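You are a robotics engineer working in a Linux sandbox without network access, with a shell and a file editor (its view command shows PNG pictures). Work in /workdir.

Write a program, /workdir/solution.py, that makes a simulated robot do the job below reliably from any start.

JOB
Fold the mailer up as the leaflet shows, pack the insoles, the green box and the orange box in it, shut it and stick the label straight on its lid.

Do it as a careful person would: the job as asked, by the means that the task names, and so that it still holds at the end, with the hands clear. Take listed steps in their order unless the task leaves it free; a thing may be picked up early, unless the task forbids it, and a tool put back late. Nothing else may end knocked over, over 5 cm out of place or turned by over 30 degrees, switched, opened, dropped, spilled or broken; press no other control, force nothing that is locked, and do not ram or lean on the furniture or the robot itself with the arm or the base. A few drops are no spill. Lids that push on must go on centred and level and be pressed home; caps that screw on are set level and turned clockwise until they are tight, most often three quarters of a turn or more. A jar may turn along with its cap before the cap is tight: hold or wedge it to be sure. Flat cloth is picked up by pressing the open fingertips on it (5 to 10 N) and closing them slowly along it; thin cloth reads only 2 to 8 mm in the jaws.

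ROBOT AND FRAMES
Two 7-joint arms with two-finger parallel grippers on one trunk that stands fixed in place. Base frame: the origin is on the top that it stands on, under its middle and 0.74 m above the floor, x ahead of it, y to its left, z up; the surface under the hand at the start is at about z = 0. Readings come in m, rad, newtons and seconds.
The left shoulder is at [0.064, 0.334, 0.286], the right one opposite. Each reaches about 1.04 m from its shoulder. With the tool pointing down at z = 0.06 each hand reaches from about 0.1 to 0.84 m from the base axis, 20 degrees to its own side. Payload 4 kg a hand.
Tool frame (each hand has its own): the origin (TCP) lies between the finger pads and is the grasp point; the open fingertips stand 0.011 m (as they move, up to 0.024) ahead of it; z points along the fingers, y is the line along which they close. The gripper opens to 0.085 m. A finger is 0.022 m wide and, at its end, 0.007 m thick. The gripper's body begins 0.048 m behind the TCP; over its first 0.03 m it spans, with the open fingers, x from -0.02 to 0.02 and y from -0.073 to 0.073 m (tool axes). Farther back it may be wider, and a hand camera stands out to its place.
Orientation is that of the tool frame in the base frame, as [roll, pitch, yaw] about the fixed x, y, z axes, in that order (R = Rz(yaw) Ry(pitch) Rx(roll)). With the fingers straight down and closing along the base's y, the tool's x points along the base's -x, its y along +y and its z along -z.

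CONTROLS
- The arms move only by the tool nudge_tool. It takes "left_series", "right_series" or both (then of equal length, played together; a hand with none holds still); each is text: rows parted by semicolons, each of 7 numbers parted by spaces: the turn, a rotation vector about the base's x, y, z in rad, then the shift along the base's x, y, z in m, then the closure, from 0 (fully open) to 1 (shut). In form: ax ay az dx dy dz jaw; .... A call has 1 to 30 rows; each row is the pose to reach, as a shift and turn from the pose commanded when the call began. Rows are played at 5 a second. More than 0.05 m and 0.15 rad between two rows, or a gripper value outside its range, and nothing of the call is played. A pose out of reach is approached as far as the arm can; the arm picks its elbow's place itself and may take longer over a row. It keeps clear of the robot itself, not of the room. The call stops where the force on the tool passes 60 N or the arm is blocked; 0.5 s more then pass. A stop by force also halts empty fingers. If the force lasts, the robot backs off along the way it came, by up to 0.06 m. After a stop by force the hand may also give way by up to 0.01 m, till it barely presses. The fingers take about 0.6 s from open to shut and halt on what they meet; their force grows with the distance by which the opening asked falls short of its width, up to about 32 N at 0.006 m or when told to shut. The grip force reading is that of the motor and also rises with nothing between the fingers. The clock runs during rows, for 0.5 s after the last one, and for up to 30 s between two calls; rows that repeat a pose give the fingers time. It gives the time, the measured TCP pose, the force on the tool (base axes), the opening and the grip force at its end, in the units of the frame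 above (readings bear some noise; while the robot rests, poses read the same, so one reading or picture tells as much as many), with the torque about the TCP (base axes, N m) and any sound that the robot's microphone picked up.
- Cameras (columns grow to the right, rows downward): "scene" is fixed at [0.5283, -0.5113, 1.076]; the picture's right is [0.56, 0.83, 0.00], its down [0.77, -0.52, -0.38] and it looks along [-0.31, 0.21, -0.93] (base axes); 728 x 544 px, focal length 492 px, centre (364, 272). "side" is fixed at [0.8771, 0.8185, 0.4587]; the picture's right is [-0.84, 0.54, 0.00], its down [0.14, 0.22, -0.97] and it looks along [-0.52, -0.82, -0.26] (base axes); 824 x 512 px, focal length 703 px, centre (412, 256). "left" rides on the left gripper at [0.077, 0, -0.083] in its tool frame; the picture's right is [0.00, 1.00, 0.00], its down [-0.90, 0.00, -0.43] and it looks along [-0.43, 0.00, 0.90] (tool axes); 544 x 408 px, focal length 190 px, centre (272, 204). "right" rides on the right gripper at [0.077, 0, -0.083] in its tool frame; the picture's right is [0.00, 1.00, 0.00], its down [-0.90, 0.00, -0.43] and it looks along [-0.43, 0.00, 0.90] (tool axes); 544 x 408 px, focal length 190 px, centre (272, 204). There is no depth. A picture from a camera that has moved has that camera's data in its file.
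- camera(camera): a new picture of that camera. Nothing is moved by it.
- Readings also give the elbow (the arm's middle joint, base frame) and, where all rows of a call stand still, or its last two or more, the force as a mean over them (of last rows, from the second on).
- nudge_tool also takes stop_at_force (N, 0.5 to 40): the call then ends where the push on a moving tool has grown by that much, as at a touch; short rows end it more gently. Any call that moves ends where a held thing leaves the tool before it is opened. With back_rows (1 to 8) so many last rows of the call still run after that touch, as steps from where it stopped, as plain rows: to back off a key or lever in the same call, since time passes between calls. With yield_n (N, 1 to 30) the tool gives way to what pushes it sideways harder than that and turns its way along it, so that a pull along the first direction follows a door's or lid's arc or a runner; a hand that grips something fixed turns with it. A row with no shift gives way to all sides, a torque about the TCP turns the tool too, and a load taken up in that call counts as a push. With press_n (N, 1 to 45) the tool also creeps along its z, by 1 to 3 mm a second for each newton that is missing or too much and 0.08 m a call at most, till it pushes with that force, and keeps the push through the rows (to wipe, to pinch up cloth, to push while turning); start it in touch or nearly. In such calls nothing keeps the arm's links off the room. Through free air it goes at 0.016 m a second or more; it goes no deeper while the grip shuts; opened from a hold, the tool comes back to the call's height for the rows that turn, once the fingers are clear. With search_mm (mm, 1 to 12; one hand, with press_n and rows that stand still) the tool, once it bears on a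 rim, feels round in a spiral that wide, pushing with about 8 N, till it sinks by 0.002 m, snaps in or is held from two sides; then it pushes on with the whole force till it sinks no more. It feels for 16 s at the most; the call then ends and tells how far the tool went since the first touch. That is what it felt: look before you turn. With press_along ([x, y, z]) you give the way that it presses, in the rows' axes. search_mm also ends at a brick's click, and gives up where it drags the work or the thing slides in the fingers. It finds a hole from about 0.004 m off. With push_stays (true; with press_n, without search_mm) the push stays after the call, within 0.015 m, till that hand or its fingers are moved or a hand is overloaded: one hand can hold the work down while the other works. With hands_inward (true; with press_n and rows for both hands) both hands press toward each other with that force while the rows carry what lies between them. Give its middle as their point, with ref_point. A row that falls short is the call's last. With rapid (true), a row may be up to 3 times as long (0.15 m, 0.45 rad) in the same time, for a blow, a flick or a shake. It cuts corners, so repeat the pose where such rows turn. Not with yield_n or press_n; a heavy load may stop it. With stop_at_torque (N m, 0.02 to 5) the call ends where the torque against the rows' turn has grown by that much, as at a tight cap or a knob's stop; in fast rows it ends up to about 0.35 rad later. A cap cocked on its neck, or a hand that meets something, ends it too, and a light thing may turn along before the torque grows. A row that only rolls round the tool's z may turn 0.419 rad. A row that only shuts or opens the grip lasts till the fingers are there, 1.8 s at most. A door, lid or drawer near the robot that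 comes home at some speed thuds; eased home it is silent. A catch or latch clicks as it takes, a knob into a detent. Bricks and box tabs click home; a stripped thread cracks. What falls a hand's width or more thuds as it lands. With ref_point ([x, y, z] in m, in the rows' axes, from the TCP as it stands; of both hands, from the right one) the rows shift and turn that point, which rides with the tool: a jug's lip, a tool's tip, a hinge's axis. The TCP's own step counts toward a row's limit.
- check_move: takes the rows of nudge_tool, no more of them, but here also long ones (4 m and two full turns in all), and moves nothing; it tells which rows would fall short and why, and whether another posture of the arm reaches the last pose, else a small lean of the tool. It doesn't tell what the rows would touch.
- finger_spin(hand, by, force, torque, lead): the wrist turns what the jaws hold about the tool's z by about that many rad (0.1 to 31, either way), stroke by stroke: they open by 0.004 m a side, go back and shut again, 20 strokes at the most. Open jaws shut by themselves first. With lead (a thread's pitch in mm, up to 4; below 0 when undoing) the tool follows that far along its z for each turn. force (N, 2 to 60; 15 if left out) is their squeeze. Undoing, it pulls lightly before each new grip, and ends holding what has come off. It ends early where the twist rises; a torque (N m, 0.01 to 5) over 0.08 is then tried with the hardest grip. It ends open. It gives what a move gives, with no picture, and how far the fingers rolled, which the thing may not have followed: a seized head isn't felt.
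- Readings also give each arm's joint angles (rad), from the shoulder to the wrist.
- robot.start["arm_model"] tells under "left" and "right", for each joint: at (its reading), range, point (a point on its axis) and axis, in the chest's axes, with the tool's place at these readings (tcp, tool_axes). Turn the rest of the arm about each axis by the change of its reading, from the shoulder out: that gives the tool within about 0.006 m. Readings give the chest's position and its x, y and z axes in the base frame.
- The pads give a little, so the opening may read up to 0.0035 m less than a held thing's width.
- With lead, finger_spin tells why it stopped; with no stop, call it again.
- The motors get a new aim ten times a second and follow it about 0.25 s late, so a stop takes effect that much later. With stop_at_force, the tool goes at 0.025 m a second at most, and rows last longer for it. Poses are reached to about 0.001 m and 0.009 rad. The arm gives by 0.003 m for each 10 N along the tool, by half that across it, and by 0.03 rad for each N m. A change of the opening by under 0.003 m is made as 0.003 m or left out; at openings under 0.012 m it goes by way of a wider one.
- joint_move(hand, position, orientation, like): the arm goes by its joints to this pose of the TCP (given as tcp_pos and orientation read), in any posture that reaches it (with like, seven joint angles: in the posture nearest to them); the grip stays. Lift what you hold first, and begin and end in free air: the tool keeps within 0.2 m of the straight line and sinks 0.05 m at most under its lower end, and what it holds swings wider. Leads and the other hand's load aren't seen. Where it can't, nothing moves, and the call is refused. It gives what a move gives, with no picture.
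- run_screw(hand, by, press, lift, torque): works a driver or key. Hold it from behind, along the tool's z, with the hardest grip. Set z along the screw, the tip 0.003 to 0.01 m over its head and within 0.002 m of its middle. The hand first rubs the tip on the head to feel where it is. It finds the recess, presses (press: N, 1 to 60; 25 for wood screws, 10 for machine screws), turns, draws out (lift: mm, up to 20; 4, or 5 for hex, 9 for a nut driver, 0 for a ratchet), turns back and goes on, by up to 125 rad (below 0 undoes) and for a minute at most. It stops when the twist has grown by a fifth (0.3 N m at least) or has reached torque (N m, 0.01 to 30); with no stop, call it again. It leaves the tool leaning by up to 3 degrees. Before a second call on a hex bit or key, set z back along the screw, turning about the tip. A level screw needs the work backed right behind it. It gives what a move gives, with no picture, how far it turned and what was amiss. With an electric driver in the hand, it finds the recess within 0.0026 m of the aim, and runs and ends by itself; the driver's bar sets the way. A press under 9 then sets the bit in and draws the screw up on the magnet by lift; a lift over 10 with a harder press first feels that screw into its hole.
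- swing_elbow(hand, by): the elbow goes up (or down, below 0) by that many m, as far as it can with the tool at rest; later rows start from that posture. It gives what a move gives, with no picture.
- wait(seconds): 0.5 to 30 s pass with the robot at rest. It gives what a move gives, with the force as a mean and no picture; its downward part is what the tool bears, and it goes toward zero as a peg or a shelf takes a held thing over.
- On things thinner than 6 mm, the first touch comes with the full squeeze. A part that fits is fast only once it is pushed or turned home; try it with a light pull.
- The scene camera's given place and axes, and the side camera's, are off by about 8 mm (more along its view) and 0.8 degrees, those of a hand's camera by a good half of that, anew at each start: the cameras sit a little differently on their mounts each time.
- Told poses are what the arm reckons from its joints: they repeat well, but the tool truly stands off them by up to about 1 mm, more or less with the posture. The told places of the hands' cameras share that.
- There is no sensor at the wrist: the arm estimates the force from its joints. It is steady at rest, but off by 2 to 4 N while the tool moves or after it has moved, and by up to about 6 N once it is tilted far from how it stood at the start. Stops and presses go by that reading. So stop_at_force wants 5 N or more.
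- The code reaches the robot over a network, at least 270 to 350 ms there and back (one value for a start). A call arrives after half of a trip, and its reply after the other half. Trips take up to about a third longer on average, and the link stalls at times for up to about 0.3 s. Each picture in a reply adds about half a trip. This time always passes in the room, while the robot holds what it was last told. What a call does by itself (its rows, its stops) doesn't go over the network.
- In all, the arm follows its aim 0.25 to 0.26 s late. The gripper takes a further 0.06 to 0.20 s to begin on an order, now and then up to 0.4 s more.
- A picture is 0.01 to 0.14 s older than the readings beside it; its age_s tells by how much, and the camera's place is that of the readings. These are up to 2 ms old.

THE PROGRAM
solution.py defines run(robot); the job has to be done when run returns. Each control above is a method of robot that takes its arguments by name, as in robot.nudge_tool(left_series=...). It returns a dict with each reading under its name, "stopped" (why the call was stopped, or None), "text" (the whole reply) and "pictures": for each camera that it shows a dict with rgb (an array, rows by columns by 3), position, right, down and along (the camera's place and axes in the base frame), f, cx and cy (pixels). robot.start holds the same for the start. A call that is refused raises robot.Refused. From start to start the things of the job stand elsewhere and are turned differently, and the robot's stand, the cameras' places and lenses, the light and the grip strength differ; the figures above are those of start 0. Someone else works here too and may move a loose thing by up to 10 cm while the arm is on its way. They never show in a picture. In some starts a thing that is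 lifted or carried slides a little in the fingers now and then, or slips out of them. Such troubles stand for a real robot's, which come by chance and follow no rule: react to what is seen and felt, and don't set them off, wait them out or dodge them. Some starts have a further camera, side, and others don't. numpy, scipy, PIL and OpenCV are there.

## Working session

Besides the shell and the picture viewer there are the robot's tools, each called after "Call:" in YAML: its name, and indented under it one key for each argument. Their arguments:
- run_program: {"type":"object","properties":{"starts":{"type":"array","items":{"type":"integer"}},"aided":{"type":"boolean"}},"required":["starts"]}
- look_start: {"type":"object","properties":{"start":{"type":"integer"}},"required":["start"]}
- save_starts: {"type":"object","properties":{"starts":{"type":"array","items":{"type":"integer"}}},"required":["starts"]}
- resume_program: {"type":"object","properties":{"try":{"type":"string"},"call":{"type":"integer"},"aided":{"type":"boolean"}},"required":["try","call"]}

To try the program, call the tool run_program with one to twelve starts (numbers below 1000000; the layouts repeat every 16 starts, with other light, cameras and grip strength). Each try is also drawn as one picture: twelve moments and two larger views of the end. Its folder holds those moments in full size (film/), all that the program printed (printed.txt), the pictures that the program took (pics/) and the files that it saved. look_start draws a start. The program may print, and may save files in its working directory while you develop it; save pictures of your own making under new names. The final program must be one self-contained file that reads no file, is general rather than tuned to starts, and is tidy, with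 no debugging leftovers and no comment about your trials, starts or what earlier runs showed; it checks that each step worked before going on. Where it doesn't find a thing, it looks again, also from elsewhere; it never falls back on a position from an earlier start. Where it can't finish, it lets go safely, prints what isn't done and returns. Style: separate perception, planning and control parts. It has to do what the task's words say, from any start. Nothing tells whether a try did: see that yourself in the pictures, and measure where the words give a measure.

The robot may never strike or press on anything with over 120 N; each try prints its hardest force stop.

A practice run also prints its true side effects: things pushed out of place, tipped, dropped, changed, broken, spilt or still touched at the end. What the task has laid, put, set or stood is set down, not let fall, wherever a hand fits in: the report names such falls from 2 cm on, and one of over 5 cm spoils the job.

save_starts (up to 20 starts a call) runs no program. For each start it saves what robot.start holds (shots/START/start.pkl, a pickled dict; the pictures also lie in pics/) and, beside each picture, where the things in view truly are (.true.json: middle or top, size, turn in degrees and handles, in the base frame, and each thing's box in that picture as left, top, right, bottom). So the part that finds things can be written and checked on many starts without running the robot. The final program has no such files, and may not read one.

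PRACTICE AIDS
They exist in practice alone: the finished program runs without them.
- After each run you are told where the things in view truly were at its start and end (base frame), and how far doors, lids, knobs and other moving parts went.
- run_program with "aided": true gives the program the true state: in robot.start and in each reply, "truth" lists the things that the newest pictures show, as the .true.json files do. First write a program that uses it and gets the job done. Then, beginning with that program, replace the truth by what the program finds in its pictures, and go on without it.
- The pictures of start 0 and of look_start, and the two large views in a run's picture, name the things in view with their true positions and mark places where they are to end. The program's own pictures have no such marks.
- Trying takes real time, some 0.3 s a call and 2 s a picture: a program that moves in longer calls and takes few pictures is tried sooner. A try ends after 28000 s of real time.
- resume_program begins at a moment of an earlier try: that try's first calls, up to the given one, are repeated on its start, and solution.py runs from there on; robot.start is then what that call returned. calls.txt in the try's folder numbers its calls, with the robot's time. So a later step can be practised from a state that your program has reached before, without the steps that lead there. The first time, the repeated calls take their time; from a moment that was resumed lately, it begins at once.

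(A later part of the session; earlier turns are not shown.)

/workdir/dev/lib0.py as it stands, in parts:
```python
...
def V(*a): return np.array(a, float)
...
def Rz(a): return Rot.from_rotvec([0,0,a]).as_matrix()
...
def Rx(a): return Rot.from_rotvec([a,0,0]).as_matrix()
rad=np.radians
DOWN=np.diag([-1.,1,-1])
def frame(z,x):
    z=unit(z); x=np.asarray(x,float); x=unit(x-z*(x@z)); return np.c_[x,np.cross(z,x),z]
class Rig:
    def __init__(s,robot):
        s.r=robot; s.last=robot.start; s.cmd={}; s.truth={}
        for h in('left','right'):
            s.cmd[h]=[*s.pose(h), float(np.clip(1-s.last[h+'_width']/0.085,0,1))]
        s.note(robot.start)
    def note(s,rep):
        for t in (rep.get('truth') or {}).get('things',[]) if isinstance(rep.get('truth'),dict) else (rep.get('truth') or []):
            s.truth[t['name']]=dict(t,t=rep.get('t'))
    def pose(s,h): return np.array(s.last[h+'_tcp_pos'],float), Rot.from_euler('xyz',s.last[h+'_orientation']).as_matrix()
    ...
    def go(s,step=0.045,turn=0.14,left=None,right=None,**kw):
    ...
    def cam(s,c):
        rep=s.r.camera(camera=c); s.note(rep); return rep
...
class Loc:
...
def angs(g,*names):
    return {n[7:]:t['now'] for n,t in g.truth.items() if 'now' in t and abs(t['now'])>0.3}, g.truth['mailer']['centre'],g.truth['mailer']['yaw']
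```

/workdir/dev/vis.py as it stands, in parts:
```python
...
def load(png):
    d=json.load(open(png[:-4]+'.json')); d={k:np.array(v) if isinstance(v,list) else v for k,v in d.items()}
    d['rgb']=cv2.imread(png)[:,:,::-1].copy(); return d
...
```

View /workdir/runs/003_start14/pics/010_side.png

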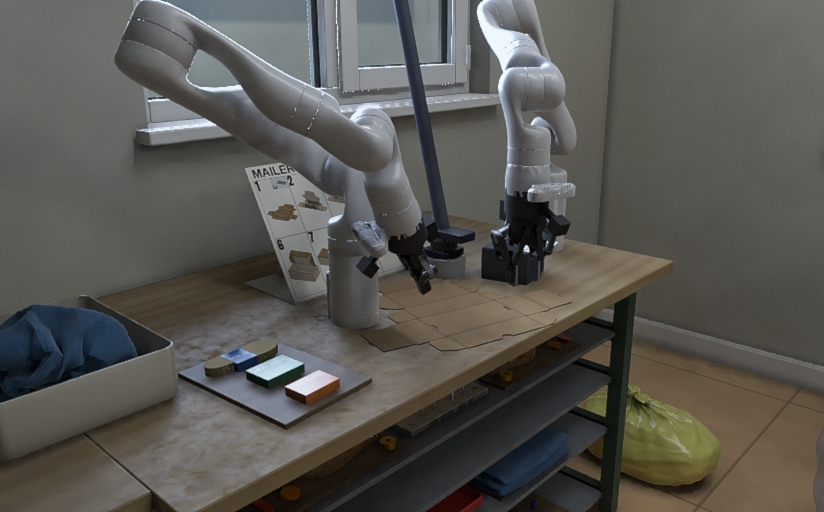

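```bash
cd /workdir; cat > dev/e3.py <<'E'
def run(robot):
    g=Rig(robot); m=g.truth['mailer']; M=Loc(m['centre'],rad(m['yaw']))
    def st(tag):
        m=g.truth['mailer']; print(tag,g.last['left_tcp_pos'],g.last['left_force'],m['centre'],m['yaw'])
    c=M(V(0,0.03,0.0),DOWN,1)[0]; c[2]=0
    g.go(left=[(c+V(0,0,0.15),DOWN,1.0),(c+V(0,0,0.03),)]); g.cam('left')
    g.go(left=(c+V(0,0,0.019),),step=0.002); st('press')
    def mv(d,step):
        g.go(left=(g.cmd['left'][0]+V(*d),),step=step); st((d,step))
    mv((0.02,0,0),0.003); mv((0.02,0,0),0.02); mv((0,0.03,0),0.01)
    mv((0,0,0.007),0.01); mv((0,0.03,0),0.01); mv((0,0,-0.007),0.01)
    mv((0,0.02,0),0.01);mv((0,0.02,0),0.01);mv((0,0.02,0),0.01);mv((0,0.02,0),0.01)
    g.go(left=(None,Rz(-0.2)@DOWN),turn=0.05); st('turn')
    mv((0,0,0.1),0.04); g.cam('scene')
E
cat dev/lib0.py dev/e3.py > solution.py
cat > dev/kin.py <<'E'
import numpy as np,pickle
from scipy.spatial.transform import Rotation as Rot
def rod(a,t):
    K=np.array([[0,-a[2],a[1]],[a[2],0,-a[0]],[-a[1],a[0],0]]); return np.eye(3)+np.sin(t)*K+(1-np.cos(t))*K@K
class Arm:
    def __init__(s,m,chest=(0,0,0.2859)):
        s.at=np.array(m['at']); s.P=np.array(m['point'])+chest; s.A=np.array(m['axis']); s.A/=np.linalg.norm(s.A,axis=1)[:,None]
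        s.tcp=np.array(m['tcp'])+chest; s.R=Rot.from_matrix(np.array(m['tool_axes']).T).as_matrix(); s.rng=np.array(m['range'])
    def fk(s,q):
        R=np.eye(3);t=np.zeros(3);P=[];A=[]
        for i in range(7):
            P.append(R@s.P[i]+t);A.append(R@s.A[i]);Q=rod(s.A[i],q[i]-s.at[i]); t=t+R@(s.P[i]-Q@s.P[i]);R=R@Q
        return R@s.tcp+t,R@s.R,np.array(P),np.array(A)
if __name__=='__main__':
    np.set_printoptions(precision=4,suppress=True)
    m=pickle.load(open('shots/0/start.pkl','rb'))['arm_model']
    for h in m:
        print(*Arm(m[h]).fk(np.zeros(7)),sep='\n')
    print(Arm(m['right']).fk([-1.358, 0.497, -1.018, 2.527, -0.019, 0.62, -1.531])[0])
E
python3 dev/kin.py
```

```text
[0.0601 0.3287 1.3305]
[[-1.     -0.0001  0.0001]
 [ 0.0001 -1.      0.    ]
 [ 0.0001  0.      1.    ]]
[[0.06   0.33   0.1576]
 [0.06   0.3353 0.2859]
 [0.06   0.3418 0.4963]
 [0.0601 0.3353 0.7067]
 [0.06   0.329  0.915 ]
 [0.06   0.3288 1.021 ]
 [0.06   0.3287 1.1884]]
[[ 0.      0.     -1.    ]
 [ 0.0001  1.      0.    ]
 [ 0.      0.      1.    ]
 [ 0.      1.     -0.    ]
 [ 0.0001 -0.      1.    ]
 [ 0.      1.      0.    ]
 [ 0.0001  0.      1.    ]]
[ 0.0602 -0.3288  1.3306]
[[-1.      0.0001  0.0002]
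 [-0.0001 -1.     -0.0001]
 [ 0.0002 -0.0001  1.    ]]
[[ 0.06   -0.33    0.1576]
 [ 0.06   -0.3354  0.2859]
 [ 0.06   -0.3418  0.4963]
 [ 0.06   -0.3354  0.7067]
 [ 0.0601 -0.329   0.9151]
 [ 0.0601 -0.3289  1.0211]
 [ 0.0601 -0.3287  1.1885]]
[[ 0.      0.      1.    ]
 [-0.      1.      0.    ]
 [-0.0001  0.     -1.    ]
 [-0.0001  1.      0.    ]
 [-0.0001  0.0001 -1.    ]
 [-0.0002  1.      0.0001]
 [-0.0002  0.0001 -1.    ]]
[ 0.2065 -0.2994  0.1198]
```

Call:
run_program:
  starts: [0]
  aided: true

```text
start 0: the program ran to its end; ended at 23 s after 16 calls; force stops 0; side effects: none; picture: runs/004_start0/film.png
truly, at the start (base frame, m): mailer middle [0.221, -0.22, 0.002], turned 96.0 degrees; insoles middle [0.16, -0.588, 0.017], turned -103.0 degrees; mailer inside top [0.217, -0.221, 0.003], turned 96.0 degrees; green box middle [0.081, -0.571, 0.017], turned -103.0 degrees; orange box middle [-0.002, -0.552, 0.017], turned -103.0 degrees; label middle [0.225, 0.164, 0.075], turned 73.0 degrees; work t-shirt middle [-0.052, -0.832, 0.048], its own corners (two of the hem, then the upper outer ends) [[-0.061, -0.738, 0.008], [-0.033, -0.842, 0.006], [-0.181, -0.751, 0.016], [0.007, -0.763, 0.005]], the middle of its top edge [-0.085, -0.942, 0.008], 12% lying open; mailer right front ear middle [0.288, -0.102, 0.002], turned to -0.0 degrees (shut 90.0, open 0.0); laundry tub middle [-0.075, -0.84, 0.043], turned -180.0 degrees; mailer right inner wall middle [0.202, -0.03, 0.002], turned to -0.0 degrees (shut 90.0, open 0.0); mailer right wall top middle [0.206, -0.063, 0.002], turned to -0.0 degrees (shut 90.0, open 0.0); mailer right outer wall middle [0.209, -0.097, 0.002], turned to -0.0 degrees (shut 90.0, open 0.0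); mailer front wall middle [0.3, -0.212, 0.002], turned to 0.0 degrees (shut 90.0, open 0.0); label feeder middle [0.178, 0.179, 0.038], turned 73.0 degrees; goods board middle [0.086, -0.572, 0.005], turned -103.0 degrees; mailer right back ear middle [0.133, -0.117, 0.002], turned to 0.0 degrees (shut 90.0, open 0.0)
truly, at the end (base frame, m): mailer middle [0.248, -0.15, 0.002], turned 98.0 degrees; insoles middle [0.16, -0.588, 0.017], turned -103.0 degrees; mailer inside top [0.244, -0.151, 0.003], turned 98.0 degrees; green box middle [0.081, -0.571, 0.017], turned -103.0 degrees; orange box middle [-0.002, -0.552, 0.017], turned -103.0 degrees; label middle [0.225, 0.164, 0.075], turned 73.0 degrees; mailer right outer wall middle [0.231, -0.027, 0.002], turned to 0.0 degrees (shut 90.0, open 0.0); mailer right back ear middle [0.155, -0.05, 0.002], turned to 0.1 degrees (shut 90.0, open 0.0); mailer right wall top middle [0.226, 0.006, 0.002], turned to -0.0 degrees (shut 90.0, open 0.0); mailer right front ear middle [0.31, -0.029, 0.002], turned to 0.0 degrees (shut 90.0, open 0.0); mailer back wall middle [0.169, -0.161, 0.002], turned to 0.0 degrees (shut 90.0, open 0.0); mailer front wall middle [0.326, -0.14, 0.002], turned to 0.2 degrees (shut 90.0, open 0.0); mailer right inner wall middle [0.222, 0.039, 0.002], turned to -0.0 degrees (shut 90.0, open 0.0); mailer right lid wing middle [0.078, -0.068, 0.002], turned to 0.1 degrees (shut 90.0, open 0.0); mailer lid middle [0.092, -0.171, 0.002], turned to -0.0 degrees (shut 90.0, open 0.0); mailer left outer wall middle [0.264, -0.273, 0.002], turned to 0.1 degrees (shut 90.0, open 0.0)
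truly, parts that move: mailer right front ear turns from 90 (shut) to 0 (open) degrees: -0 at the start, -0 to -0 on the way, 0 at the end; mailer right inner wall turns from 90 (shut) to 0 (open) degrees: -0 at the start, -0 to -0 on the way, -0 at the end; mailer right wall top turns from 90 (shut) to 0 (open) degrees: -0 at the start, -0 to -0 on the way, -0 at the end; mailer right outer wall turns from 90 (shut) to 0 (open) degrees: -0 at the start, -0 to 0.2 on the way, 0 at the end; mailer front wall turns from 90 (shut) to 0 (open) degrees: 0 at the start, 0 to 0.2 on the way, 0.2 at the end; mailer right back ear turns from 90 (shut) to 0 (open) degrees: 0 at the start, 0 to 0.1 on the way, 0.1 at the end; mailer back wall turns from 90 (shut) to 0 (open) degrees: -0 at the start, -0 to 0.1 on the way, 0 at the end; mailer left back ear turns from 90 (shut) to 0 (open) degrees: 0 at the start, 0 to 0 on the way, 0 at the end
press [0.1913, -0.2233, 0.0267] [-1.2, 5.4, 14.3] [0.221, -0.22, 0.002] 96.0
((0.02, 0, 0), 0.003) [0.2092, -0.2266, 0.0268] [-3.6, 0.2, 12.0] [0.232, -0.222, 0.002] 96.0
((0.02, 0, 0), 0.02) [0.2286, -0.2263, 0.0266] [-4.1, 0.0, 11.6] [0.243, -0.222, 0.002] 96.0
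((0, 0.03, 0), 0.01) [0.2317, -0.1987, 0.0268] [-0.4, -3.9, 11.0] [0.245, -0.207, 0.002] 96.0
((0, 0, 0.007), 0.01) [0.2311, -0.1935, 0.0268] [-1.1, -0.2, 2.8] [0.245, -0.205, 0.002] 96.0
((0, 0.03, 0), 0.01) [0.2314, -0.1629, 0.0268] [-0.3, -0.9, 2.6] [0.245, -0.198, 0.002] 97.0
((0, 0, -0.007), 0.01) [0.2314, -0.1629, 0.0265] [-1.6, 3.9, 15.7] [0.245, -0.198, 0.002] 97.0
((0, 0.02, 0), 0.01) [0.2313, -0.1484, 0.0267] [-1.1, -4.9, 10.9] [0.246, -0.189, 0.002] 97.0
((0, 0.02, 0), 0.01) [0.2312, -0.1288, 0.0267] [-1.2, -4.4, 12.6] [0.246, -0.177, 0.002] 97.0
((0, 0.02, 0), 0.01) [0.2319, -0.1089, 0.0266] [-1.6, -6.6, 13.7] [0.247, -0.164, 0.002] 97.0
((0, 0.02, 0), 0.01) [0.2318, -0.089, 0.0268] [-0.6, -6.1, 13.2] [0.248, -0.151, 0.002] 98.0
turn [0.232, -0.0874, 0.0266] [-0.8, -3.2, 15.5] [0.248, -0.151, 0.002] 98.0
((0, 0, 0.1), 0.04) [0.2308, -0.0821, 0.1193] [0.4, -1.2, -0.2] [0.248, -0.15, 0.002] 98.0
```

```bash
cd /workdir; cat > dev/e2.py <<'E'
def run(robot):
    g=Rig(robot); g.cam('scene'); m=g.truth['mailer']; M=Loc(m['centre'],rad(m['yaw']))
    def st(tag,h='right'): print(tag,g.last['t'],((g.pose(h)[0]-g.cmd[h][0])*1000).round(1),g.last[h+'_force'],*angs(g))
    Rh=frame(V(-0.6,-0.35,-1),V(1,0.6,0))
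    Rl=frame(V(0,0,-1),V(0,-1,0))
    p,R,j=M(V(0.07,0.02,0.05),Rh,1.0)
    g.go(left=(p,R,j)); st('l','left')
    p,R,j=M(V(-0.03,-0.13,0.1),Rl,0.5)
    g.go(right=[(V(0.4,-0.55,0.22),Rz(1.6)@DOWN,0.5),(p,R,j)]); st('r'); print(g.last['right_joint angles'],g.last['left_joint angles'])
    g.go(left=M(V(0.07,0.02,0.02),Rh,1.0),right=M(V(-0.03,-0.13,0.01),Rl,0.5))
    g.go(left=M(V(0.07,0.02,0.003),Rh,1.0),right=M(V(-0.03,-0.13,0.0006),Rl,0.5),step=0.003); st('l','left')
    g.cam('right')
    def arc(a,r):
        a=rad(a); return M(V(-0.03,-0.049-r*np.cos(a)-0.011,0.0006+r*np.sin(a)),Rl,0.5)
    for a,r in ((0,0.061),(0,0.06),(0,0.059),(0,0.058),(3,0.058),(6,0.0578),(10,0.0576),(20,0.0572),(30,0.056),(45,0.05)):
        g.go(right=arc(a,r),step=0.002); st((a,r))
    g.go(right=arc(2,0.05),step=0.01); st('rel')
    g.go(right=[arc(a,0.045) for a in (20,45,70,90)],step=0.01); st(90)
    g.go(right=[arc(a,0.045) for a in (70,45,20,5)],step=0.01); st('rel')
    g.last=robot.wait(seconds=5); g.note(g.last); st('wait')
    g.go(right=[arc(a,0.045) for a in (20,45,70,90)],step=0.01); st(90)
    g.last=robot.wait(seconds=5)
    g.go(right=[arc(a,0.045) for a in (70,45,20,5)],step=0.01); st('rel')
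    for b in (120,150,165):
        g.go(right=[arc(a,0.045) for a in (20,45,70,90,110,b)],step=0.015); st(b)
        g.go(right=[arc(a,0.045) for a in (110,90,70,45,20,5)],step=0.015); st('rel')
    g.last=robot.wait(seconds=10); g.note(g.last); st('wait')
    g.cam('side')
E
sed -i "s/s.r=robot; s.last=robot.start;/s.r=robot; s.last=robot.start if 'left_width' in robot.start else robot.wait(seconds=0.5);/" dev/lib0.py
cat dev/lib0.py dev/e2.py > solution.py
```

```text
(no output)
```

Call:
resume_program:
  try: "004_start0"
  call: 15
  aided: true

```text
start 0: the program ran to its end; ended at 104 s after 31 calls; force stops 0; side effects: order box is still touched; picture: runs/005_start0/film.png
truly, at the start (base frame, m): mailer middle [0.221, -0.22, 0.002], turned 96.0 degrees; insoles middle [0.16, -0.588, 0.017], turned -103.0 degrees; mailer inside top [0.217, -0.221, 0.003], turned 96.0 degrees; green box middle [0.081, -0.571, 0.017], turned -103.0 degrees; orange box middle [-0.002, -0.552, 0.017], turned -103.0 degrees; label middle [0.225, 0.164, 0.075], turned 73.0 degrees; work t-shirt middle [-0.052, -0.832, 0.048], its own corners (two of the hem, then the upper outer ends) [[-0.061, -0.738, 0.008], [-0.033, -0.842, 0.006], [-0.181, -0.751, 0.016], [0.007, -0.763, 0.005]], the middle of its top edge [-0.085, -0.942, 0.008], 12% lying open; mailer right front ear middle [0.288, -0.102, 0.002], turned to -0.0 degrees (shut 90.0, open 0.0); laundry tub middle [-0.075, -0.84, 0.043], turned -180.0 degrees; mailer right inner wall middle [0.202, -0.03, 0.002], turned to -0.0 degrees (shut 90.0, open 0.0); mailer right wall top middle [0.206, -0.063, 0.002], turned to -0.0 degrees (shut 90.0, open 0.0); mailer right outer wall middle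 [0.209, -0.097, 0.002], turned to -0.0 degrees (shut 90.0, open 0.0); mailer front wall middle [0.3, -0.212, 0.002], turned to 0.0 degrees (shut 90.0, open 0.0); label feeder middle [0.178, 0.179, 0.038], turned 73.0 degrees; goods board middle [0.086, -0.572, 0.005], turned -103.0 degrees; mailer right back ear middle [0.133, -0.117, 0.002], turned to 0.0 degrees (shut 90.0, open 0.0)
truly, at the end (base frame, m): mailer middle [0.247, -0.152, 0.002], turned 97.0 degrees; insoles middle [0.16, -0.588, 0.017], turned -103.0 degrees; mailer inside top [0.243, -0.152, 0.003], turned 97.0 degrees; green box middle [0.081, -0.571, 0.017], turned -103.0 degrees; orange box middle [-0.002, -0.552, 0.017], turned -103.0 degrees; label middle [0.225, 0.164, 0.075], turned 73.0 degrees; mailer front wall middle [0.325, -0.142, 0.002], turned to -0.0 degrees (shut 90.0, open 0.0); mailer right outer wall middle [0.232, -0.028, 0.002], turned to 0.0 degrees (shut 90.0, open 0.0); mailer right back ear middle [0.156, -0.05, 0.002], turned to 0.1 degrees (shut 90.0, open 0.0); mailer right wall top middle [0.228, 0.005, 0.002], turned to -0.0 degrees (shut 90.0, open 0.0); mailer left front ear middle [0.337, -0.253, 0.002], turned to 0.4 degrees (shut 90.0, open 0.0); mailer back wall middle [0.167, -0.161, 0.002], turned to 0.0 degrees (shut 90.0, open 0.0); mailer right front ear middle [0.311, -0.032, 0.002], turned to 0.0 degrees (shut 90.0, open 0.0); mailer right inner wall middle [0.224, 0.038, 0.002], turned to -0.0 degrees (shut 90.0, open 0.0); mailer right lid wing middle [0.078, -0.067, 0.002], turned to 0.1 degrees (shut 90.0, open 0.0); mailer left outer wall middle [0.261, -0.275, 0.002], turned to 0.0 degrees (shut 90.0, open 0.0)
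truly, parts that move: mailer right front ear turns from 90 (shut) to 0 (open) degrees: -0 at the start, -0 to -0 on the way, 0 at the end; mailer right inner wall turns from 90 (shut) to 0 (open) degrees: -0 at the start, -0 to -0 on the way, -0 at the end; mailer right wall top turns from 90 (shut) to 0 (open) degrees: -0 at the start, -0 to -0 on the way, -0 at the end; mailer right outer wall turns from 90 (shut) to 0 (open) degrees: -0 at the start, -0 to 0.2 on the way, 0 at the end; mailer front wall turns from 90 (shut) to 0 (open) degrees: 0 at the start, 0 to 1.7 on the way, -0 at the end; mailer right back ear turns from 90 (shut) to 0 (open) degrees: 0 at the start, 0 to 0.1 on the way, 0.1 at the end; mailer back wall turns from 90 (shut) to 0 (open) degrees: -0 at the start, -0 to 0.1 on the way, 0 at the end; mailer left back ear turns from 90 (shut) to 0 (open) degrees: 0 at the start, 0 to 0.1 on the way, 0 at the end
56, 2.121]
l 35.1 [ 0.2 -1.2  5.6] [-0.5, 3.0, 14.2] {'left front ear': 0.4} [0.248, -0.15, 0.002] 98.0
(0, 0.061) 37.4 [-0.6 -0.2 -0. ] [1.2, -0.1, 0.5] {'left front ear': 0.4} [0.248, -0.15, 0.002] 98.0
(0, 0.06) 38.4 [-0.  -0.3  0.1] [2.5, -0.3, -0.4] {'left front ear': 0.4} [0.248, -0.15, 0.002] 98.0
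(0, 0.059) 39.5 [ 0.9 -0.1  0.1] [3.8, -1.2, -0.3] {'left front ear': 0.4} [0.248, -0.15, 0.002] 98.0
(0, 0.058) 40.5 [ 1.4 -0.3  0.2] [4.1, -0.3, 0.0] {'front wall': 0.4, 'left front ear': 0.4} [0.247, -0.151, 0.002] 97.0
(3, 0.058) 41.7 [ 0.8 -0.  -0.3] [3.4, -1.5, -0.8] {'front wall': 1.7, 'left front ear': 0.4} [0.247, -0.151, 0.002] 97.0
(6, 0.0578) 43.0 [-0.3 -0.5  0.1] [0.2, -1.5, 0.3] {'front wall': 1.1, 'left front ear': 0.4} [0.246, -0.151, 0.002] 97.0
(10, 0.0576) 44.4 [-0.1  0.8  0.3] [-0.6, -1.2, -0.5] {'front wall': 1.1, 'left front ear': 0.4} [0.246, -0.151, 0.002] 97.0
(20, 0.0572) 46.4 [-0.5 -0.3  0.6] [-0.5, -0.4, -0.6] {'front wall': 1.1, 'left front ear': 0.4} [0.246, -0.151, 0.002] 97.0
(30, 0.056) 48.3 [-0.2 -0.3 -0.3] [0.4, -0.6, -0.3] {'front wall': 1.1, 'left front ear': 0.4} [0.246, -0.151, 0.002] 97.0
(45, 0.05) 50.7 [-0.3  0.3 -0.3] [0.6, 0.3, 0.8] {'front wall': 1.1, 'left front ear': 0.4} [0.246, -0.151, 0.002] 97.0
rel 52.4 [-0.9 -0.2  0.5] [-1.2, -1.1, 4.9] {'left front ear': 0.4} [0.246, -0.151, 0.002] 97.0
90 54.8 [-0.2  0.1  0.5] [1.7, 0.3, 0.9] {'left front ear': 0.4} [0.246, -0.151, 0.002] 97.0
rel 57.3 [ 0.1 -0.1 -0.2] [0.1, -0.1, 2.2] {'left front ear': 0.4} [0.246, -0.151, 0.002] 97.0
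wait 63.1 [ 0.  -0.3  0. ] [0.1, 0.1, 2.3] {'left front ear': 0.4} [0.246, -0.151, 0.002] 97.0
90 65.5 [ 0.3 -0.2  0.1] [1.5, 0.5, 0.9] {'left front ear': 0.4} [0.246, -0.151, 0.002] 97.0
rel 73.8 [-0.2  0.5  0.1] [1.2, -0.2, 2.0] {'left front ear': 0.4} [0.246, -0.151, 0.002] 97.0
120 76.6 [-0.4 -0.4  0.4] [1.5, -0.4, 0.7] {'left front ear': 0.4} [0.247, -0.151, 0.002] 97.0
rel 79.5 [-0.6 -0.4 -1. ] [0.0, 0.0, 1.7] {'left front ear': 0.4} [0.247, -0.151, 0.002] 97.0
150 82.7 [-0.6  0.5  0.2] [1.0, -0.2, 1.2] {'left front ear': 0.4} [0.247, -0.151, 0.002] 97.0
rel 85.9 [-0.6 -0.5 -0.6] [0.0, 0.0, 1.5] {'left front ear': 0.4} [0.247, -0.151, 0.002] 97.0
165 89.1 [-0.5  0.2  0. ] [1.4, -0.3, 1.7] {'left front ear': 0.4} [0.247, -0.151, 0.002] 97.0
rel 92.3 [-0.1  0.2  0. ] [-0.7, -1.1, 1.5] {'left front ear': 0.4} [0.247, -0.151, 0.002] 97.0
wait 103.2 [-0.2  0.1  0.4] [-0.8, -0.9, 1.3] {'left front ear': 0.4} [0.247, -0.152, 0.002] 97.0
```

```bash
cd /workdir; python3 - <<'E'
s=open('dev/e2.py').read()
s=s.replace("""    for a,r in ((0,0.061),(0,0.06),(0,0.059),(0,0.058),(3,0.058),(6,0.0578),(10,0.0576),(20,0.0572),(30,0.056),(45,0.05)):""",
"""    g.go(right=M(V(-0.03,-0.13,-0.015),Rl,0.5),step=0.005)
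    for z,r in ((-15,59),(-15,57.5),(-13,57.3),(-11,57),(-8,56.5),(-5,56),(0,55),(5,54),(10,52)):
        g.go(right=M(V(-0.03,-0.06-r/1000,z/1000),Rl,0.5),step=0.002); st((z,r))
    for a,r in ((30,0.05),(45,0.05)):""")
open('dev/e2.py','w').write(s)
E
cat dev/lib0.py dev/e2.py > solution.py
```

```text
(no output)
```

Call:
resume_program:
  try: "004_start0"
  call: 15
  aided: true

```text
start 0: the program ran to its end; ended at 108 s after 33 calls; force stops 0; side effects: order box is still touched; picture: runs/006_start0/film.png
truly, at the start (base frame, m): mailer middle [0.221, -0.22, 0.002], turned 96.0 degrees; insoles middle [0.16, -0.588, 0.017], turned -103.0 degrees; mailer inside top [0.217, -0.221, 0.003], turned 96.0 degrees; green box middle [0.081, -0.571, 0.017], turned -103.0 degrees; orange box middle [-0.002, -0.552, 0.017], turned -103.0 degrees; label middle [0.225, 0.164, 0.075], turned 73.0 degrees; work t-shirt middle [-0.052, -0.832, 0.048], its own corners (two of the hem, then the upper outer ends) [[-0.061, -0.738, 0.008], [-0.033, -0.842, 0.006], [-0.181, -0.751, 0.016], [0.007, -0.763, 0.005]], the middle of its top edge [-0.085, -0.942, 0.008], 12% lying open; mailer right front ear middle [0.288, -0.102, 0.002], turned to -0.0 degrees (shut 90.0, open 0.0); laundry tub middle [-0.075, -0.84, 0.043], turned -180.0 degrees; mailer right inner wall middle [0.202, -0.03, 0.002], turned to -0.0 degrees (shut 90.0, open 0.0); mailer right wall top middle [0.206, -0.063, 0.002], turned to -0.0 degrees (shut 90.0, open 0.0); mailer right outer wall middle [0.209, -0.097, 0.002], turned to -0.0 degrees (shut 90.0, open 0.0); mailer front wall middle [0.3, -0.212, 0.002], turned to 0.0 degrees (shut 90.0, open 0.0); label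 feeder middle [0.178, 0.179, 0.038], turned 73.0 degrees; goods board middle [0.086, -0.572, 0.005], turned -103.0 degrees; mailer right back ear middle [0.133, -0.117, 0.002], turned to 0.0 degrees (shut 90.0, open 0.0)
truly, at the end (base frame, m): mailer middle [0.244, -0.153, 0.002], turned 95.0 degrees; insoles middle [0.16, -0.588, 0.017], turned -103.0 degrees; mailer inside top [0.24, -0.153, 0.003], turned 95.0 degrees; green box middle [0.081, -0.571, 0.017], turned -103.0 degrees; orange box middle [-0.002, -0.552, 0.017], turned -103.0 degrees; label middle [0.225, 0.164, 0.075], turned 73.0 degrees; mailer front wall middle [0.323, -0.146, 0.002], turned to -0.0 degrees (shut 90.0, open 0.0); mailer right outer wall middle [0.233, -0.029, 0.002], turned to 0.0 degrees (shut 90.0, open 0.0); mailer right back ear middle [0.156, -0.049, 0.002], turned to 0.1 degrees (shut 90.0, open 0.0); mailer right wall top middle [0.23, 0.004, 0.002], turned to -0.0 degrees (shut 90.0, open 0.0); mailer left front ear middle [0.332, -0.256, 0.002], turned to 0.4 degrees (shut 90.0, open 0.0); mailer back wall middle [0.165, -0.16, 0.002], turned to 0.0 degrees (shut 90.0, open 0.0); mailer right front ear middle [0.312, -0.035, 0.002], turned to 0.0 degrees (shut 90.0, open 0.0); mailer right inner wall middle [0.227, 0.037, 0.002], turned to -0.0 degrees (shut 90.0, open 0.0); mailer right lid wing middle [0.078, -0.063, 0.002], turned to 0.1 degrees (shut 90.0, open 0.0); mailer left outer wall middle [0.256, -0.276, 0.002], turned to 0.0 degrees (shut 90.0, open 0.0)
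truly, parts that move: mailer right front ear turns from 90 (shut) to 0 (open) degrees: -0 at the start, -0 to -0 on the way, 0 at the end; mailer right inner wall turns from 90 (shut) to 0 (open) degrees: -0 at the start, -0 to -0 on the way, -0 at the end; mailer right wall top turns from 90 (shut) to 0 (open) degrees: -0 at the start, -0 to -0 on the way, -0 at the end; mailer right outer wall turns from 90 (shut) to 0 (open) degrees: -0 at the start, -0 to -0 on the way, 0 at the end; mailer front wall turns from 90 (shut) to 0 (open) degrees: 0 at the start, 0 to 2.7 on the way, -0 at the end; mailer right back ear turns from 90 (shut) to 0 (open) degrees: 0 at the start, 0 to 0.1 on the way, 0.1 at the end; mailer back wall turns from 90 (shut) to 0 (open) degrees: 0 at the start, 0 to 0 on the way, 0 at the end; mailer right lid wing turns from 90 (shut) to 0 (open) degrees: 0.1 at the start, 0.1 to 0.1 on the way, 0.1 at the end
.4, 0.3] {'left front ear': 0.4} [0.247, -0.15, 0.002] 98.0
(-15, 57.5) 40.3 [ 1.3 -0.6  0.4] [5.7, -1.8, 0.8] {'front wall': 0.4, 'left front ear': 0.4} [0.247, -0.151, 0.002] 97.0
(-13, 57.3) 41.5 [ 1.3 -0.5 -0.3] [4.8, -0.6, -1.2] {'front wall': 1.3, 'left front ear': 0.4} [0.247, -0.151, 0.002] 97.0
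(-11, 57) 42.7 [ 1.2 -0.6 -0.7] [5.0, -0.5, -2.0] {'front wall': 1.3, 'left front ear': 0.4} [0.247, -0.151, 0.002] 97.0
(-8, 56.5) 44.0 [ 2.1 -0.2 -1.2] [6.1, -0.8, -3.4] {'front wall': 1.8, 'left front ear': 0.4} [0.247, -0.151, 0.002] 97.0
(-5, 56) 45.2 [ 2.3 -0.  -0.6] [5.3, -1.4, -3.4] {'front wall': 1.3, 'left front ear': 0.4} [0.247, -0.151, 0.002] 97.0
(0, 55) 46.6 [ 1.3 -0.8  0.1] [4.2, -0.6, 0.2] {'front wall': 1.4, 'left front ear': 0.4} [0.245, -0.152, 0.002] 96.0
(5, 54) 48.1 [ 0.5 -0.4 -0.3] [3.8, -1.5, -1.0] {'front wall': 2.7, 'left front ear': 0.4} [0.244, -0.152, 0.002] 96.0
(10, 52) 49.5 [-0.1 -0.2 -0. ] [0.3, 0.3, -0.2] {'front wall': 0.9, 'left front ear': 0.4} [0.244, -0.153, 0.002] 95.0
(30, 0.05) 52.2 [-0.4  0.1  0.4] [1.4, 0.0, -0.5] {'front wall': 0.9, 'left front ear': 0.4} [0.244, -0.153, 0.002] 95.0
(45, 0.05) 54.4 [-0.  -0.4 -0.3] [1.4, 0.7, 0.0] {'front wall': 0.9, 'left front ear': 0.4} [0.244, -0.153, 0.002] 95.0
rel 56.1 [-1.3 -0.3  0.4] [-2.5, -1.2, 6.4] {'left front ear': 0.4} [0.244, -0.153, 0.002] 95.0
90 58.5 [-0.2  0.5  0.1] [1.8, -0.5, 1.9] {'left front ear': 0.4} [0.244, -0.153, 0.002] 95.0
rel 60.9 [-0.8  0.1 -0.4] [0.3, -0.7, 2.0] {'left front ear': 0.4} [0.244, -0.153, 0.002] 95.0
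wait 66.7 [-0.7  0.   0. ] [0.2, -0.7, 1.8] {'left front ear': 0.4} [0.244, -0.153, 0.002] 95.0
90 69.2 [-0.2 -0.1  0.4] [0.4, -0.3, 1.2] {'left front ear': 0.4} [0.244, -0.153, 0.002] 95.0
rel 77.4 [-0.6 -0.3 -0.4] [0.9, -0.6, 2.2] {'left front ear': 0.4} [0.244, -0.153, 0.002] 95.0
120 80.3 [-0.1 -0.1  0.3] [1.1, -0.3, 0.7] {'left front ear': 0.4} [0.244, -0.153, 0.002] 95.0
rel 83.2 [-0.7  0.  -0.6] [-0.1, -0.5, 1.7] {'left front ear': 0.4} [0.244, -0.153, 0.002] 95.0
150 86.4 [ 0.1 -0.1  0.3] [1.9, -1.2, 2.1] {'left front ear': 0.4} [0.244, -0.153, 0.002] 95.0
rel 89.6 [-0.4  0.1 -0.2] [0.1, -1.2, 1.7] {'left front ear': 0.4} [0.244, -0.153, 0.002] 95.0
165 92.8 [-0.4 -0.5  0.3] [0.9, 0.6, 0.4] {'left front ear': 0.4} [0.244, -0.153, 0.002] 95.0
rel 96.1 [-0.8  0.4 -0.1] [0.2, 0.4, 1.9] {'left front ear': 0.4} [0.244, -0.153, 0.002] 95.0
wait 106.9 [-0.7  0.4  0.1] [0.1, 0.7, 1.9] {'left front ear': 0.4} [0.244, -0.153, 0.002] 95.0
```

```bash
cd /workdir; cat > dev/e2.py <<'E'
def run(robot):
    g=Rig(robot); g.cam('right'); m=g.truth['mailer']; M=Loc(m['centre'],rad(m['yaw']))
    def st(tag,h='right'): print(tag,g.last['t'],((g.pose(h)[0]-g.cmd[h][0])*1000).round(1),g.last[h+'_force'],g.truth['mailer front wall']['now'],g.truth['mailer']['tilt'])
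    Rl=frame(V(0,0,-1),V(0,-1,0))
    Rt=frame(V(0,0.7,-1),V(0,-1,0))
    def arc(a,r,R=Rl):
        a=rad(a); return M(V(-0.03,-0.049-r*np.cos(a)-0.0015*np.sin(a),0.0015+r*np.sin(a)-0.0015*np.cos(a))+R[:,0]*0.011,R,0.5)
    g.go(right=[arc(0,0.08,Rt),arc(-10,0.08,Rt),arc(-20,0.056,Rt)],step=0.01); st('under')
    for a in (-15,-10,-5,0,5,10,20,30,45):
        g.go(right=arc(a,0.052,Rt),step=0.003); st(a)
    g.go(right=[arc(20,0.052,Rt),arc(0,0.052,Rt)],step=0.01); st('rel')
    g.go(right=[arc(a,0.05) for a in (20,45,70,90)],step=0.01); st(90)
    g.go(right=[arc(a,0.05) for a in (70,45,20,5)],step=0.01); st('rel')
    g.last=robot.wait(seconds=5); g.note(g.last); st('wait')
    g.go(right=[arc(a,0.05) for a in (20,45,70,90)],step=0.01); st(90)
    g.last=robot.wait(seconds=5)
    g.go(right=[arc(a,0.05) for a in (70,45,20,5)],step=0.01); st('rel')
    for b in (120,150,165):
        g.go(right=[arc(a,0.05) for a in (20,45,70,90,110,b)],step=0.015); st(b)
        g.go(right=[arc(a,0.05) for a in (110,90,70,45,20,5)],step=0.015); st('rel')
    g.last=robot.wait(seconds=10); g.note(g.last); st('wait')
    g.cam('side')
E
cat dev/lib0.py dev/e2.py > solution.py; sed -n 14,24p runs/006_start0/calls.txt
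```

```text
14 20.9 s nudge_tool
15 22.4 s nudge_tool
16 22.7 s camera
17 25.3 s nudge_tool
18 31.1 s nudge_tool
19 33.0 s nudge_tool
20 35.1 s nudge_tool
21 35.4 s camera
22 37.2 s nudge_tool
23 39.2 s nudge_tool
24 40.3 s nudge_tool
```

Call:
resume_program:
  try: "006_start0"
  call: 20
  aided: true

```text
start 0: the program ran to its end; ended at 107 s after 26 calls; force stops 0; side effects: order box is still touched; order box front is still touched; picture: runs/007_start0/film.png
truly, at the start (base frame, m): mailer middle [0.221, -0.22, 0.002], turned 96.0 degrees; insoles middle [0.16, -0.588, 0.017], turned -103.0 degrees; mailer inside top [0.217, -0.221, 0.003], turned 96.0 degrees; green box middle [0.081, -0.571, 0.017], turned -103.0 degrees; orange box middle [-0.002, -0.552, 0.017], turned -103.0 degrees; label middle [0.225, 0.164, 0.075], turned 73.0 degrees; work t-shirt middle [-0.052, -0.832, 0.048], its own corners (two of the hem, then the upper outer ends) [[-0.061, -0.738, 0.008], [-0.033, -0.842, 0.006], [-0.181, -0.751, 0.016], [0.007, -0.763, 0.005]], the middle of its top edge [-0.085, -0.942, 0.008], 12% lying open; mailer right front ear middle [0.288, -0.102, 0.002], turned to -0.0 degrees (shut 90.0, open 0.0); laundry tub middle [-0.075, -0.84, 0.043], turned -180.0 degrees; mailer right inner wall middle [0.202, -0.03, 0.002], turned to -0.0 degrees (shut 90.0, open 0.0); mailer right wall top middle [0.206, -0.063, 0.002], turned to -0.0 degrees (shut 90.0, open 0.0); mailer right outer wall middle [0.209, -0.097, 0.002], turned to -0.0 degrees (shut 90.0, open 0.0); mailer front wall middle [0.3, -0.212, 0.002], turned to 0.0 degrees (shut 90.0, open 0.0); label feeder middle [0.178, 0.179, 0.038], turned 73.0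 degrees; goods board middle [0.086, -0.572, 0.005], turned -103.0 degrees; mailer right back ear middle [0.133, -0.117, 0.002], turned to 0.0 degrees (shut 90.0, open 0.0)
truly, at the end (base frame, m): mailer middle [0.239, -0.156, 0.002], turned 92.0 degrees; insoles middle [0.16, -0.588, 0.017], turned -103.0 degrees; mailer inside top [0.235, -0.156, 0.003], turned 92.0 degrees; green box middle [0.081, -0.571, 0.017], turned -103.0 degrees; orange box middle [-0.002, -0.552, 0.017], turned -103.0 degrees; label middle [0.225, 0.164, 0.075], turned 73.0 degrees; mailer front wall middle [0.318, -0.153, 0.002], turned to 1.4 degrees (shut 90.0, open 0.0); mailer right outer wall middle [0.236, -0.032, 0.002], turned to 0.5 degrees (shut 90.0, open 0.0); mailer right back ear middle [0.158, -0.047, 0.002], turned to 0.9 degrees (shut 90.0, open 0.0); mailer right wall top middle [0.235, 0.002, 0.002], turned to 0.0 degrees (shut 90.0, open 0.0); mailer back wall middle [0.16, -0.158, 0.002], turned to 0.3 degrees (shut 90.0, open 0.0); mailer left front ear middle [0.321, -0.264, 0.002], turned to 0.3 degrees (shut 90.0, open 0.0); mailer right front ear middle [0.314, -0.042, 0.003], turned to 1.3 degrees (shut 90.0, open 0.0); mailer right inner wall middle [0.234, 0.035, 0.002], turned to 0.0 degrees (shut 90.0, open 0.0); mailer right lid wing middle [0.079, -0.056, 0.002], turned to 1.2 degrees (shut 90.0, open 0.0); mailer lid middle [0.082, -0.16, 0.002], turned to -0.4 degrees (shut 90.0, open 0.0)
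truly, parts that move: mailer right front ear turns from 90 (shut) to 0 (open) degrees: -0 at the start, -0 to 1.3 on the way, 1.3 at the end; mailer right inner wall turns from 90 (shut) to 0 (open) degrees: -0 at the start, -0 to -0 on the way, 0 at the end; mailer right wall top turns from 90 (shut) to 0 (open) degrees: -0 at the start, -0 to -0 on the way, 0 at the end; mailer right outer wall turns from 90 (shut) to 0 (open) degrees: -0 at the start, -0 to 5.7 on the way, 0.5 at the end; mailer front wall turns from 90 (shut) to 0 (open) degrees: 0 at the start, 0 to 17.7 on the way, 1.4 at the end; mailer right back ear turns from 90 (shut) to 0 (open) degrees: 0 at the start, 0 to 5.2 on the way, 0.9 at the end; mailer back wall turns from 90 (shut) to 0 (open) degrees: 0 at the start, 0 to 2.3 on the way, 0.3 at the end; mailer right lid wing turns from 90 (shut) to 0 (open) degrees: 0.1 at the start, 0.1 to 4.4 on the way, 1.2 at the end
under 38.4 [5.7 0.6 1.3] [10.2, 1.3, 1.2] 0.2 0
-15 39.9 [ 7.6  0.2 -1.5] [12.9, 0.9, -6.1] 0.2 0
-10 41.1 [ 6.5 -0.3 -1.5] [10.3, 1.2, -5.7] 0.2 0
-5 42.3 [ 5.8 -0.5 -1.9] [9.2, 0.0, -5.3] 0.2 0
0 43.5 [ 5.5 -1.  -1.5] [9.0, -0.1, -6.5] 1.6 0
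5 44.8 [ 1.5 -1.6 -0.1] [2.8, -1.7, -2.5] 5.9 0
10 46.0 [ 1.5 -1.1 -0.9] [2.5, -2.0, -2.9] 7.9 1
20 47.7 [ 1.3 -1.1 -0.5] [2.6, -2.5, -3.2] 10.7 3
30 49.3 [ 2.5 -1.3 -0.7] [4.0, -2.4, -3.1] 12.7 5
45 51.2 [ 1.9 -1.6 -1. ] [6.1, -2.3, -2.5] 17.7 6
rel 53.0 [1.3 1.  2.8] [0.3, -1.0, 8.8] 1.9 0
90 56.4 [ 0.1 -0.2 -0. ] [2.4, -1.0, -0.3] 4.7 0
rel 59.3 [-0.8 -0.1  0.2] [0.6, -1.0, 2.0] 1.5 0
wait 65.1 [-0.7 -0.2  0.5] [0.8, -1.0, 2.1] 1.8 0
90 67.9 [-0.4  0.3  0.3] [3.0, 0.5, 1.2] 1.9 0
rel 76.6 [-0.1 -0.3 -0.2] [-0.2, -0.2, 2.0] 1.3 0
120 79.5 [-0.8  0.4 -0.4] [1.5, 0.4, 1.7] 1.9 0
rel 82.3 [ 0.2 -0.2  0.3] [0.9, -0.2, 2.2] 1.6 0
150 85.5 [-0.3  0.4  0.1] [1.8, 0.1, 1.8] 2.0 0
rel 88.8 [-0.3  0.1  0.3] [-0.2, -0.9, 2.2] 1.7 0
165 92.2 [-0.2 -0.4  0.1] [0.6, -0.3, 0.9] 1.9 0
rel 95.6 [-0.1 -0.4 -0.2] [0.1, -0.5, 2.9] 1.2 0
wait 106.5 [-0.1 -0.4  0.1] [0.2, -0.7, 2.8] 1.4 0
```

```bash
cd /workdir; ls runs/007_start0/pics runs/007_start0/film; cat > dev/mont.py <<'E'
import sys,cv2,numpy as np
def mont(files,out='v/a.png',cols=3,w=520):
    ims=[]
    for f in files:
        crop=None
        if '@' in f: f,c=f.split('@'); crop=[int(x) for x in c.split(',')]
        im=cv2.imread(f)
        if crop: im=im[crop[1]:crop[3],crop[0]:crop[2]]
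        im=cv2.resize(im,(w,int(im.shape[0]*w/im.shape[1])),interpolation=cv2.INTER_CUBIC if w>im.shape[1] else cv2.INTER_AREA)
        cv2.putText(im,f.split('/')[-1][:-4],(3,14),0,0.5,(0,255,255)); ims.append(im)
    h=max(i.shape[0] for i in ims); rows=-(-len(ims)//cols); W=np.zeros((rows*h,min(cols,len(ims))*w,3),np.uint8)
    for k,i in enumerate(ims): W[k//cols*h:k//cols*h+i.shape[0],k%cols*w:k%cols*w+w]=i
    cv2.imwrite(out,W)
if __name__=='__main__': mont(sys.argv[3:],cols=int(sys.argv[1]),w=int(sys.argv[2]))
E
python3 dev/mont.py 2 640 $(ls runs/007_start0/pics/*.png | tail -2)
```

```text
runs/007_start0/film:
00_21s.png
01_31s.png
02_38s.png
03_44s.png
04_49s.png
05_56s.png
06_74s.png
07_79s.png
08_86s.png
09_92s.png
10_106s.png
11_107s.png

runs/007_start0/pics:
028_right.json
028_right.png
063_side.json
063_side.png
```

View /workdir/v/a.png

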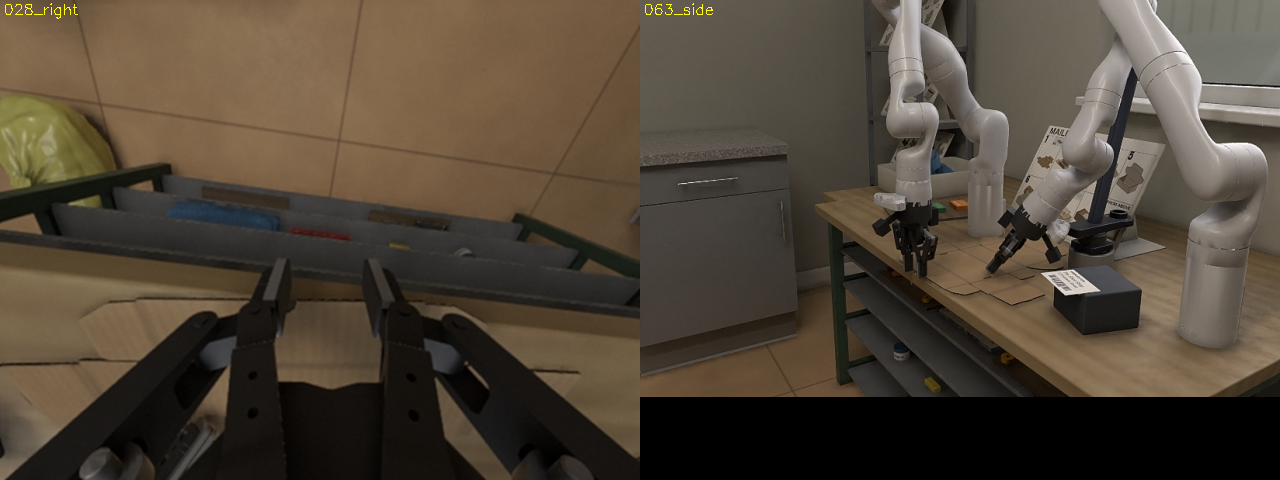

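```bash
cd /workdir; cat >> dev/lib0.py <<'E'
PIV={'right inner wall':(161,0),'right wall top':(154,0),'right outer wall':(93,0),'left inner wall':(-161,0),'left wall top':(-154,0),'left outer wall':(-93,0),'front wall':(0,-49),'back wall':(0,49),'lid':(0,110),'tuck flap':(0,205),'right front ear':(90,-80),'right back ear':(90,80),'left front ear':(-90,-80),'left back ear':(-90,80)}
def mpose(g):
    m=g.truth['mailer']; A=[(0,0)];B=[m['centre'][:2]]
    for n,p in PIV.items():
        t=g.truth.get('mailer '+n)
        if t and t['t']==m['t'] and abs(t['pivot'][2]-0.002)<0.004: A.append(V(*p)/1000);B.append(t['pivot'][:2])
    if len(A)<4: return Loc(m['centre'],rad(m['yaw']))
    A=np.array(A,float)@[1,1j];B=np.array(B)@[1,1j]
    a=np.angle(((B-B.mean())*np.conj(A-A.mean())).sum()); c=B.mean()-A.mean()*np.exp(1j*a)
    return Loc((c.real,c.imag),a)
E
cat > dev/e2.py <<'E'
def run(robot):
    g=Rig(robot)
    p=g.cmd['left'][0]
    g.go(left=(p+V(0.07,0.04,0),DOWN),step=0.01); g.go(left=(g.cmd['left'][0]+V(0,0,0.1),)); g.cmd['left'][:2]=g.pose('left')
    g.cam('left'); M=mpose(g); print(M.c)
    def st(tag,h='right'): print(tag,g.last['t'],((g.pose(h)[0]-g.cmd[h][0])*1000).round(1),g.last[h+'_force'],g.truth['mailer front wall']['now'],g.truth['mailer']['tilt'],g.truth['mailer']['centre'])
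    Rh=frame(V(-0.5,-0.6,-1),V(0.5,0.6,0))
    Rl=frame(V(0,0,-1),V(0,-1,0))
    Rt=frame(V(0,0.9,-1),V(0,-1,0))
    g.go(left=M(V(0.0,0.015,0.05),Rh,1.0))
    p,R,j=M(V(-0.0,-0.14,0.06),Rl,0.5)
    g.go(right=[(V(0.4,-0.55,0.22),Rz(1.6)@DOWN,0.5),(p,R,j)]); print(g.last['right_joint angles'],g.last['left_joint angles'])
    g.go(left=M(V(0.0,0.015,0.015),Rh,1.0))
    g.go(left=M(V(0.0,0.015,-0.001),Rh,1.0),step=0.003); g.cam('right'); st('l','left')
    def arc(a,r,R=None):
        a=rad(a); R=Rx(-min(a,1.5)*0.5)@Rt
        return M(V(-0.0,-0.049-r*np.cos(a)-0.0015*np.sin(a),0.0015+r*np.sin(a)-0.0015*np.cos(a))-R[:,0]*0.011*-1,R,0.5)
    g.go(right=[arc(0,0.08),arc(-6,0.08),arc(-10,0.045)],step=0.015); st('under')
    for a in (-5,0,3,6,10,20,30,45):
        g.go(right=arc(a,0.045),step=0.003); st(a)
    for a in (40,30,20,10,0,-5):
        g.go(right=arc(a,0.045),step=0.003); st(a)
    g.go(right=[arc(a,0.045) for a in (20,45,70,90)],step=0.01); st(90)
    g.go(right=[arc(a,0.045) for a in (70,45,20,5)],step=0.01); st('rel')
    g.last=robot.wait(seconds=5); g.note(g.last); st('wait')
    g.go(right=[arc(a,0.045) for a in (20,45,70,90)],step=0.01); st(90)
    g.last=robot.wait(seconds=5)
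    g.go(right=[arc(a,0.045) for a in (70,45,20,5)],step=0.01); st('rel')
    for b in (120,):
        g.go(right=[arc(a,0.045) for a in (20,45,70,90,110,b)],step=0.015); st(b); g.cam('side'); g.cam('right')
        g.go(right=[arc(a,0.045) for a in (110,90,70,45,20,5)],step=0.015); st('rel')
    g.last=robot.wait(seconds=10); g.note(g.last); st('wait')
E
cat dev/lib0.py dev/e2.py > solution.py
```

```text
(no output)
```

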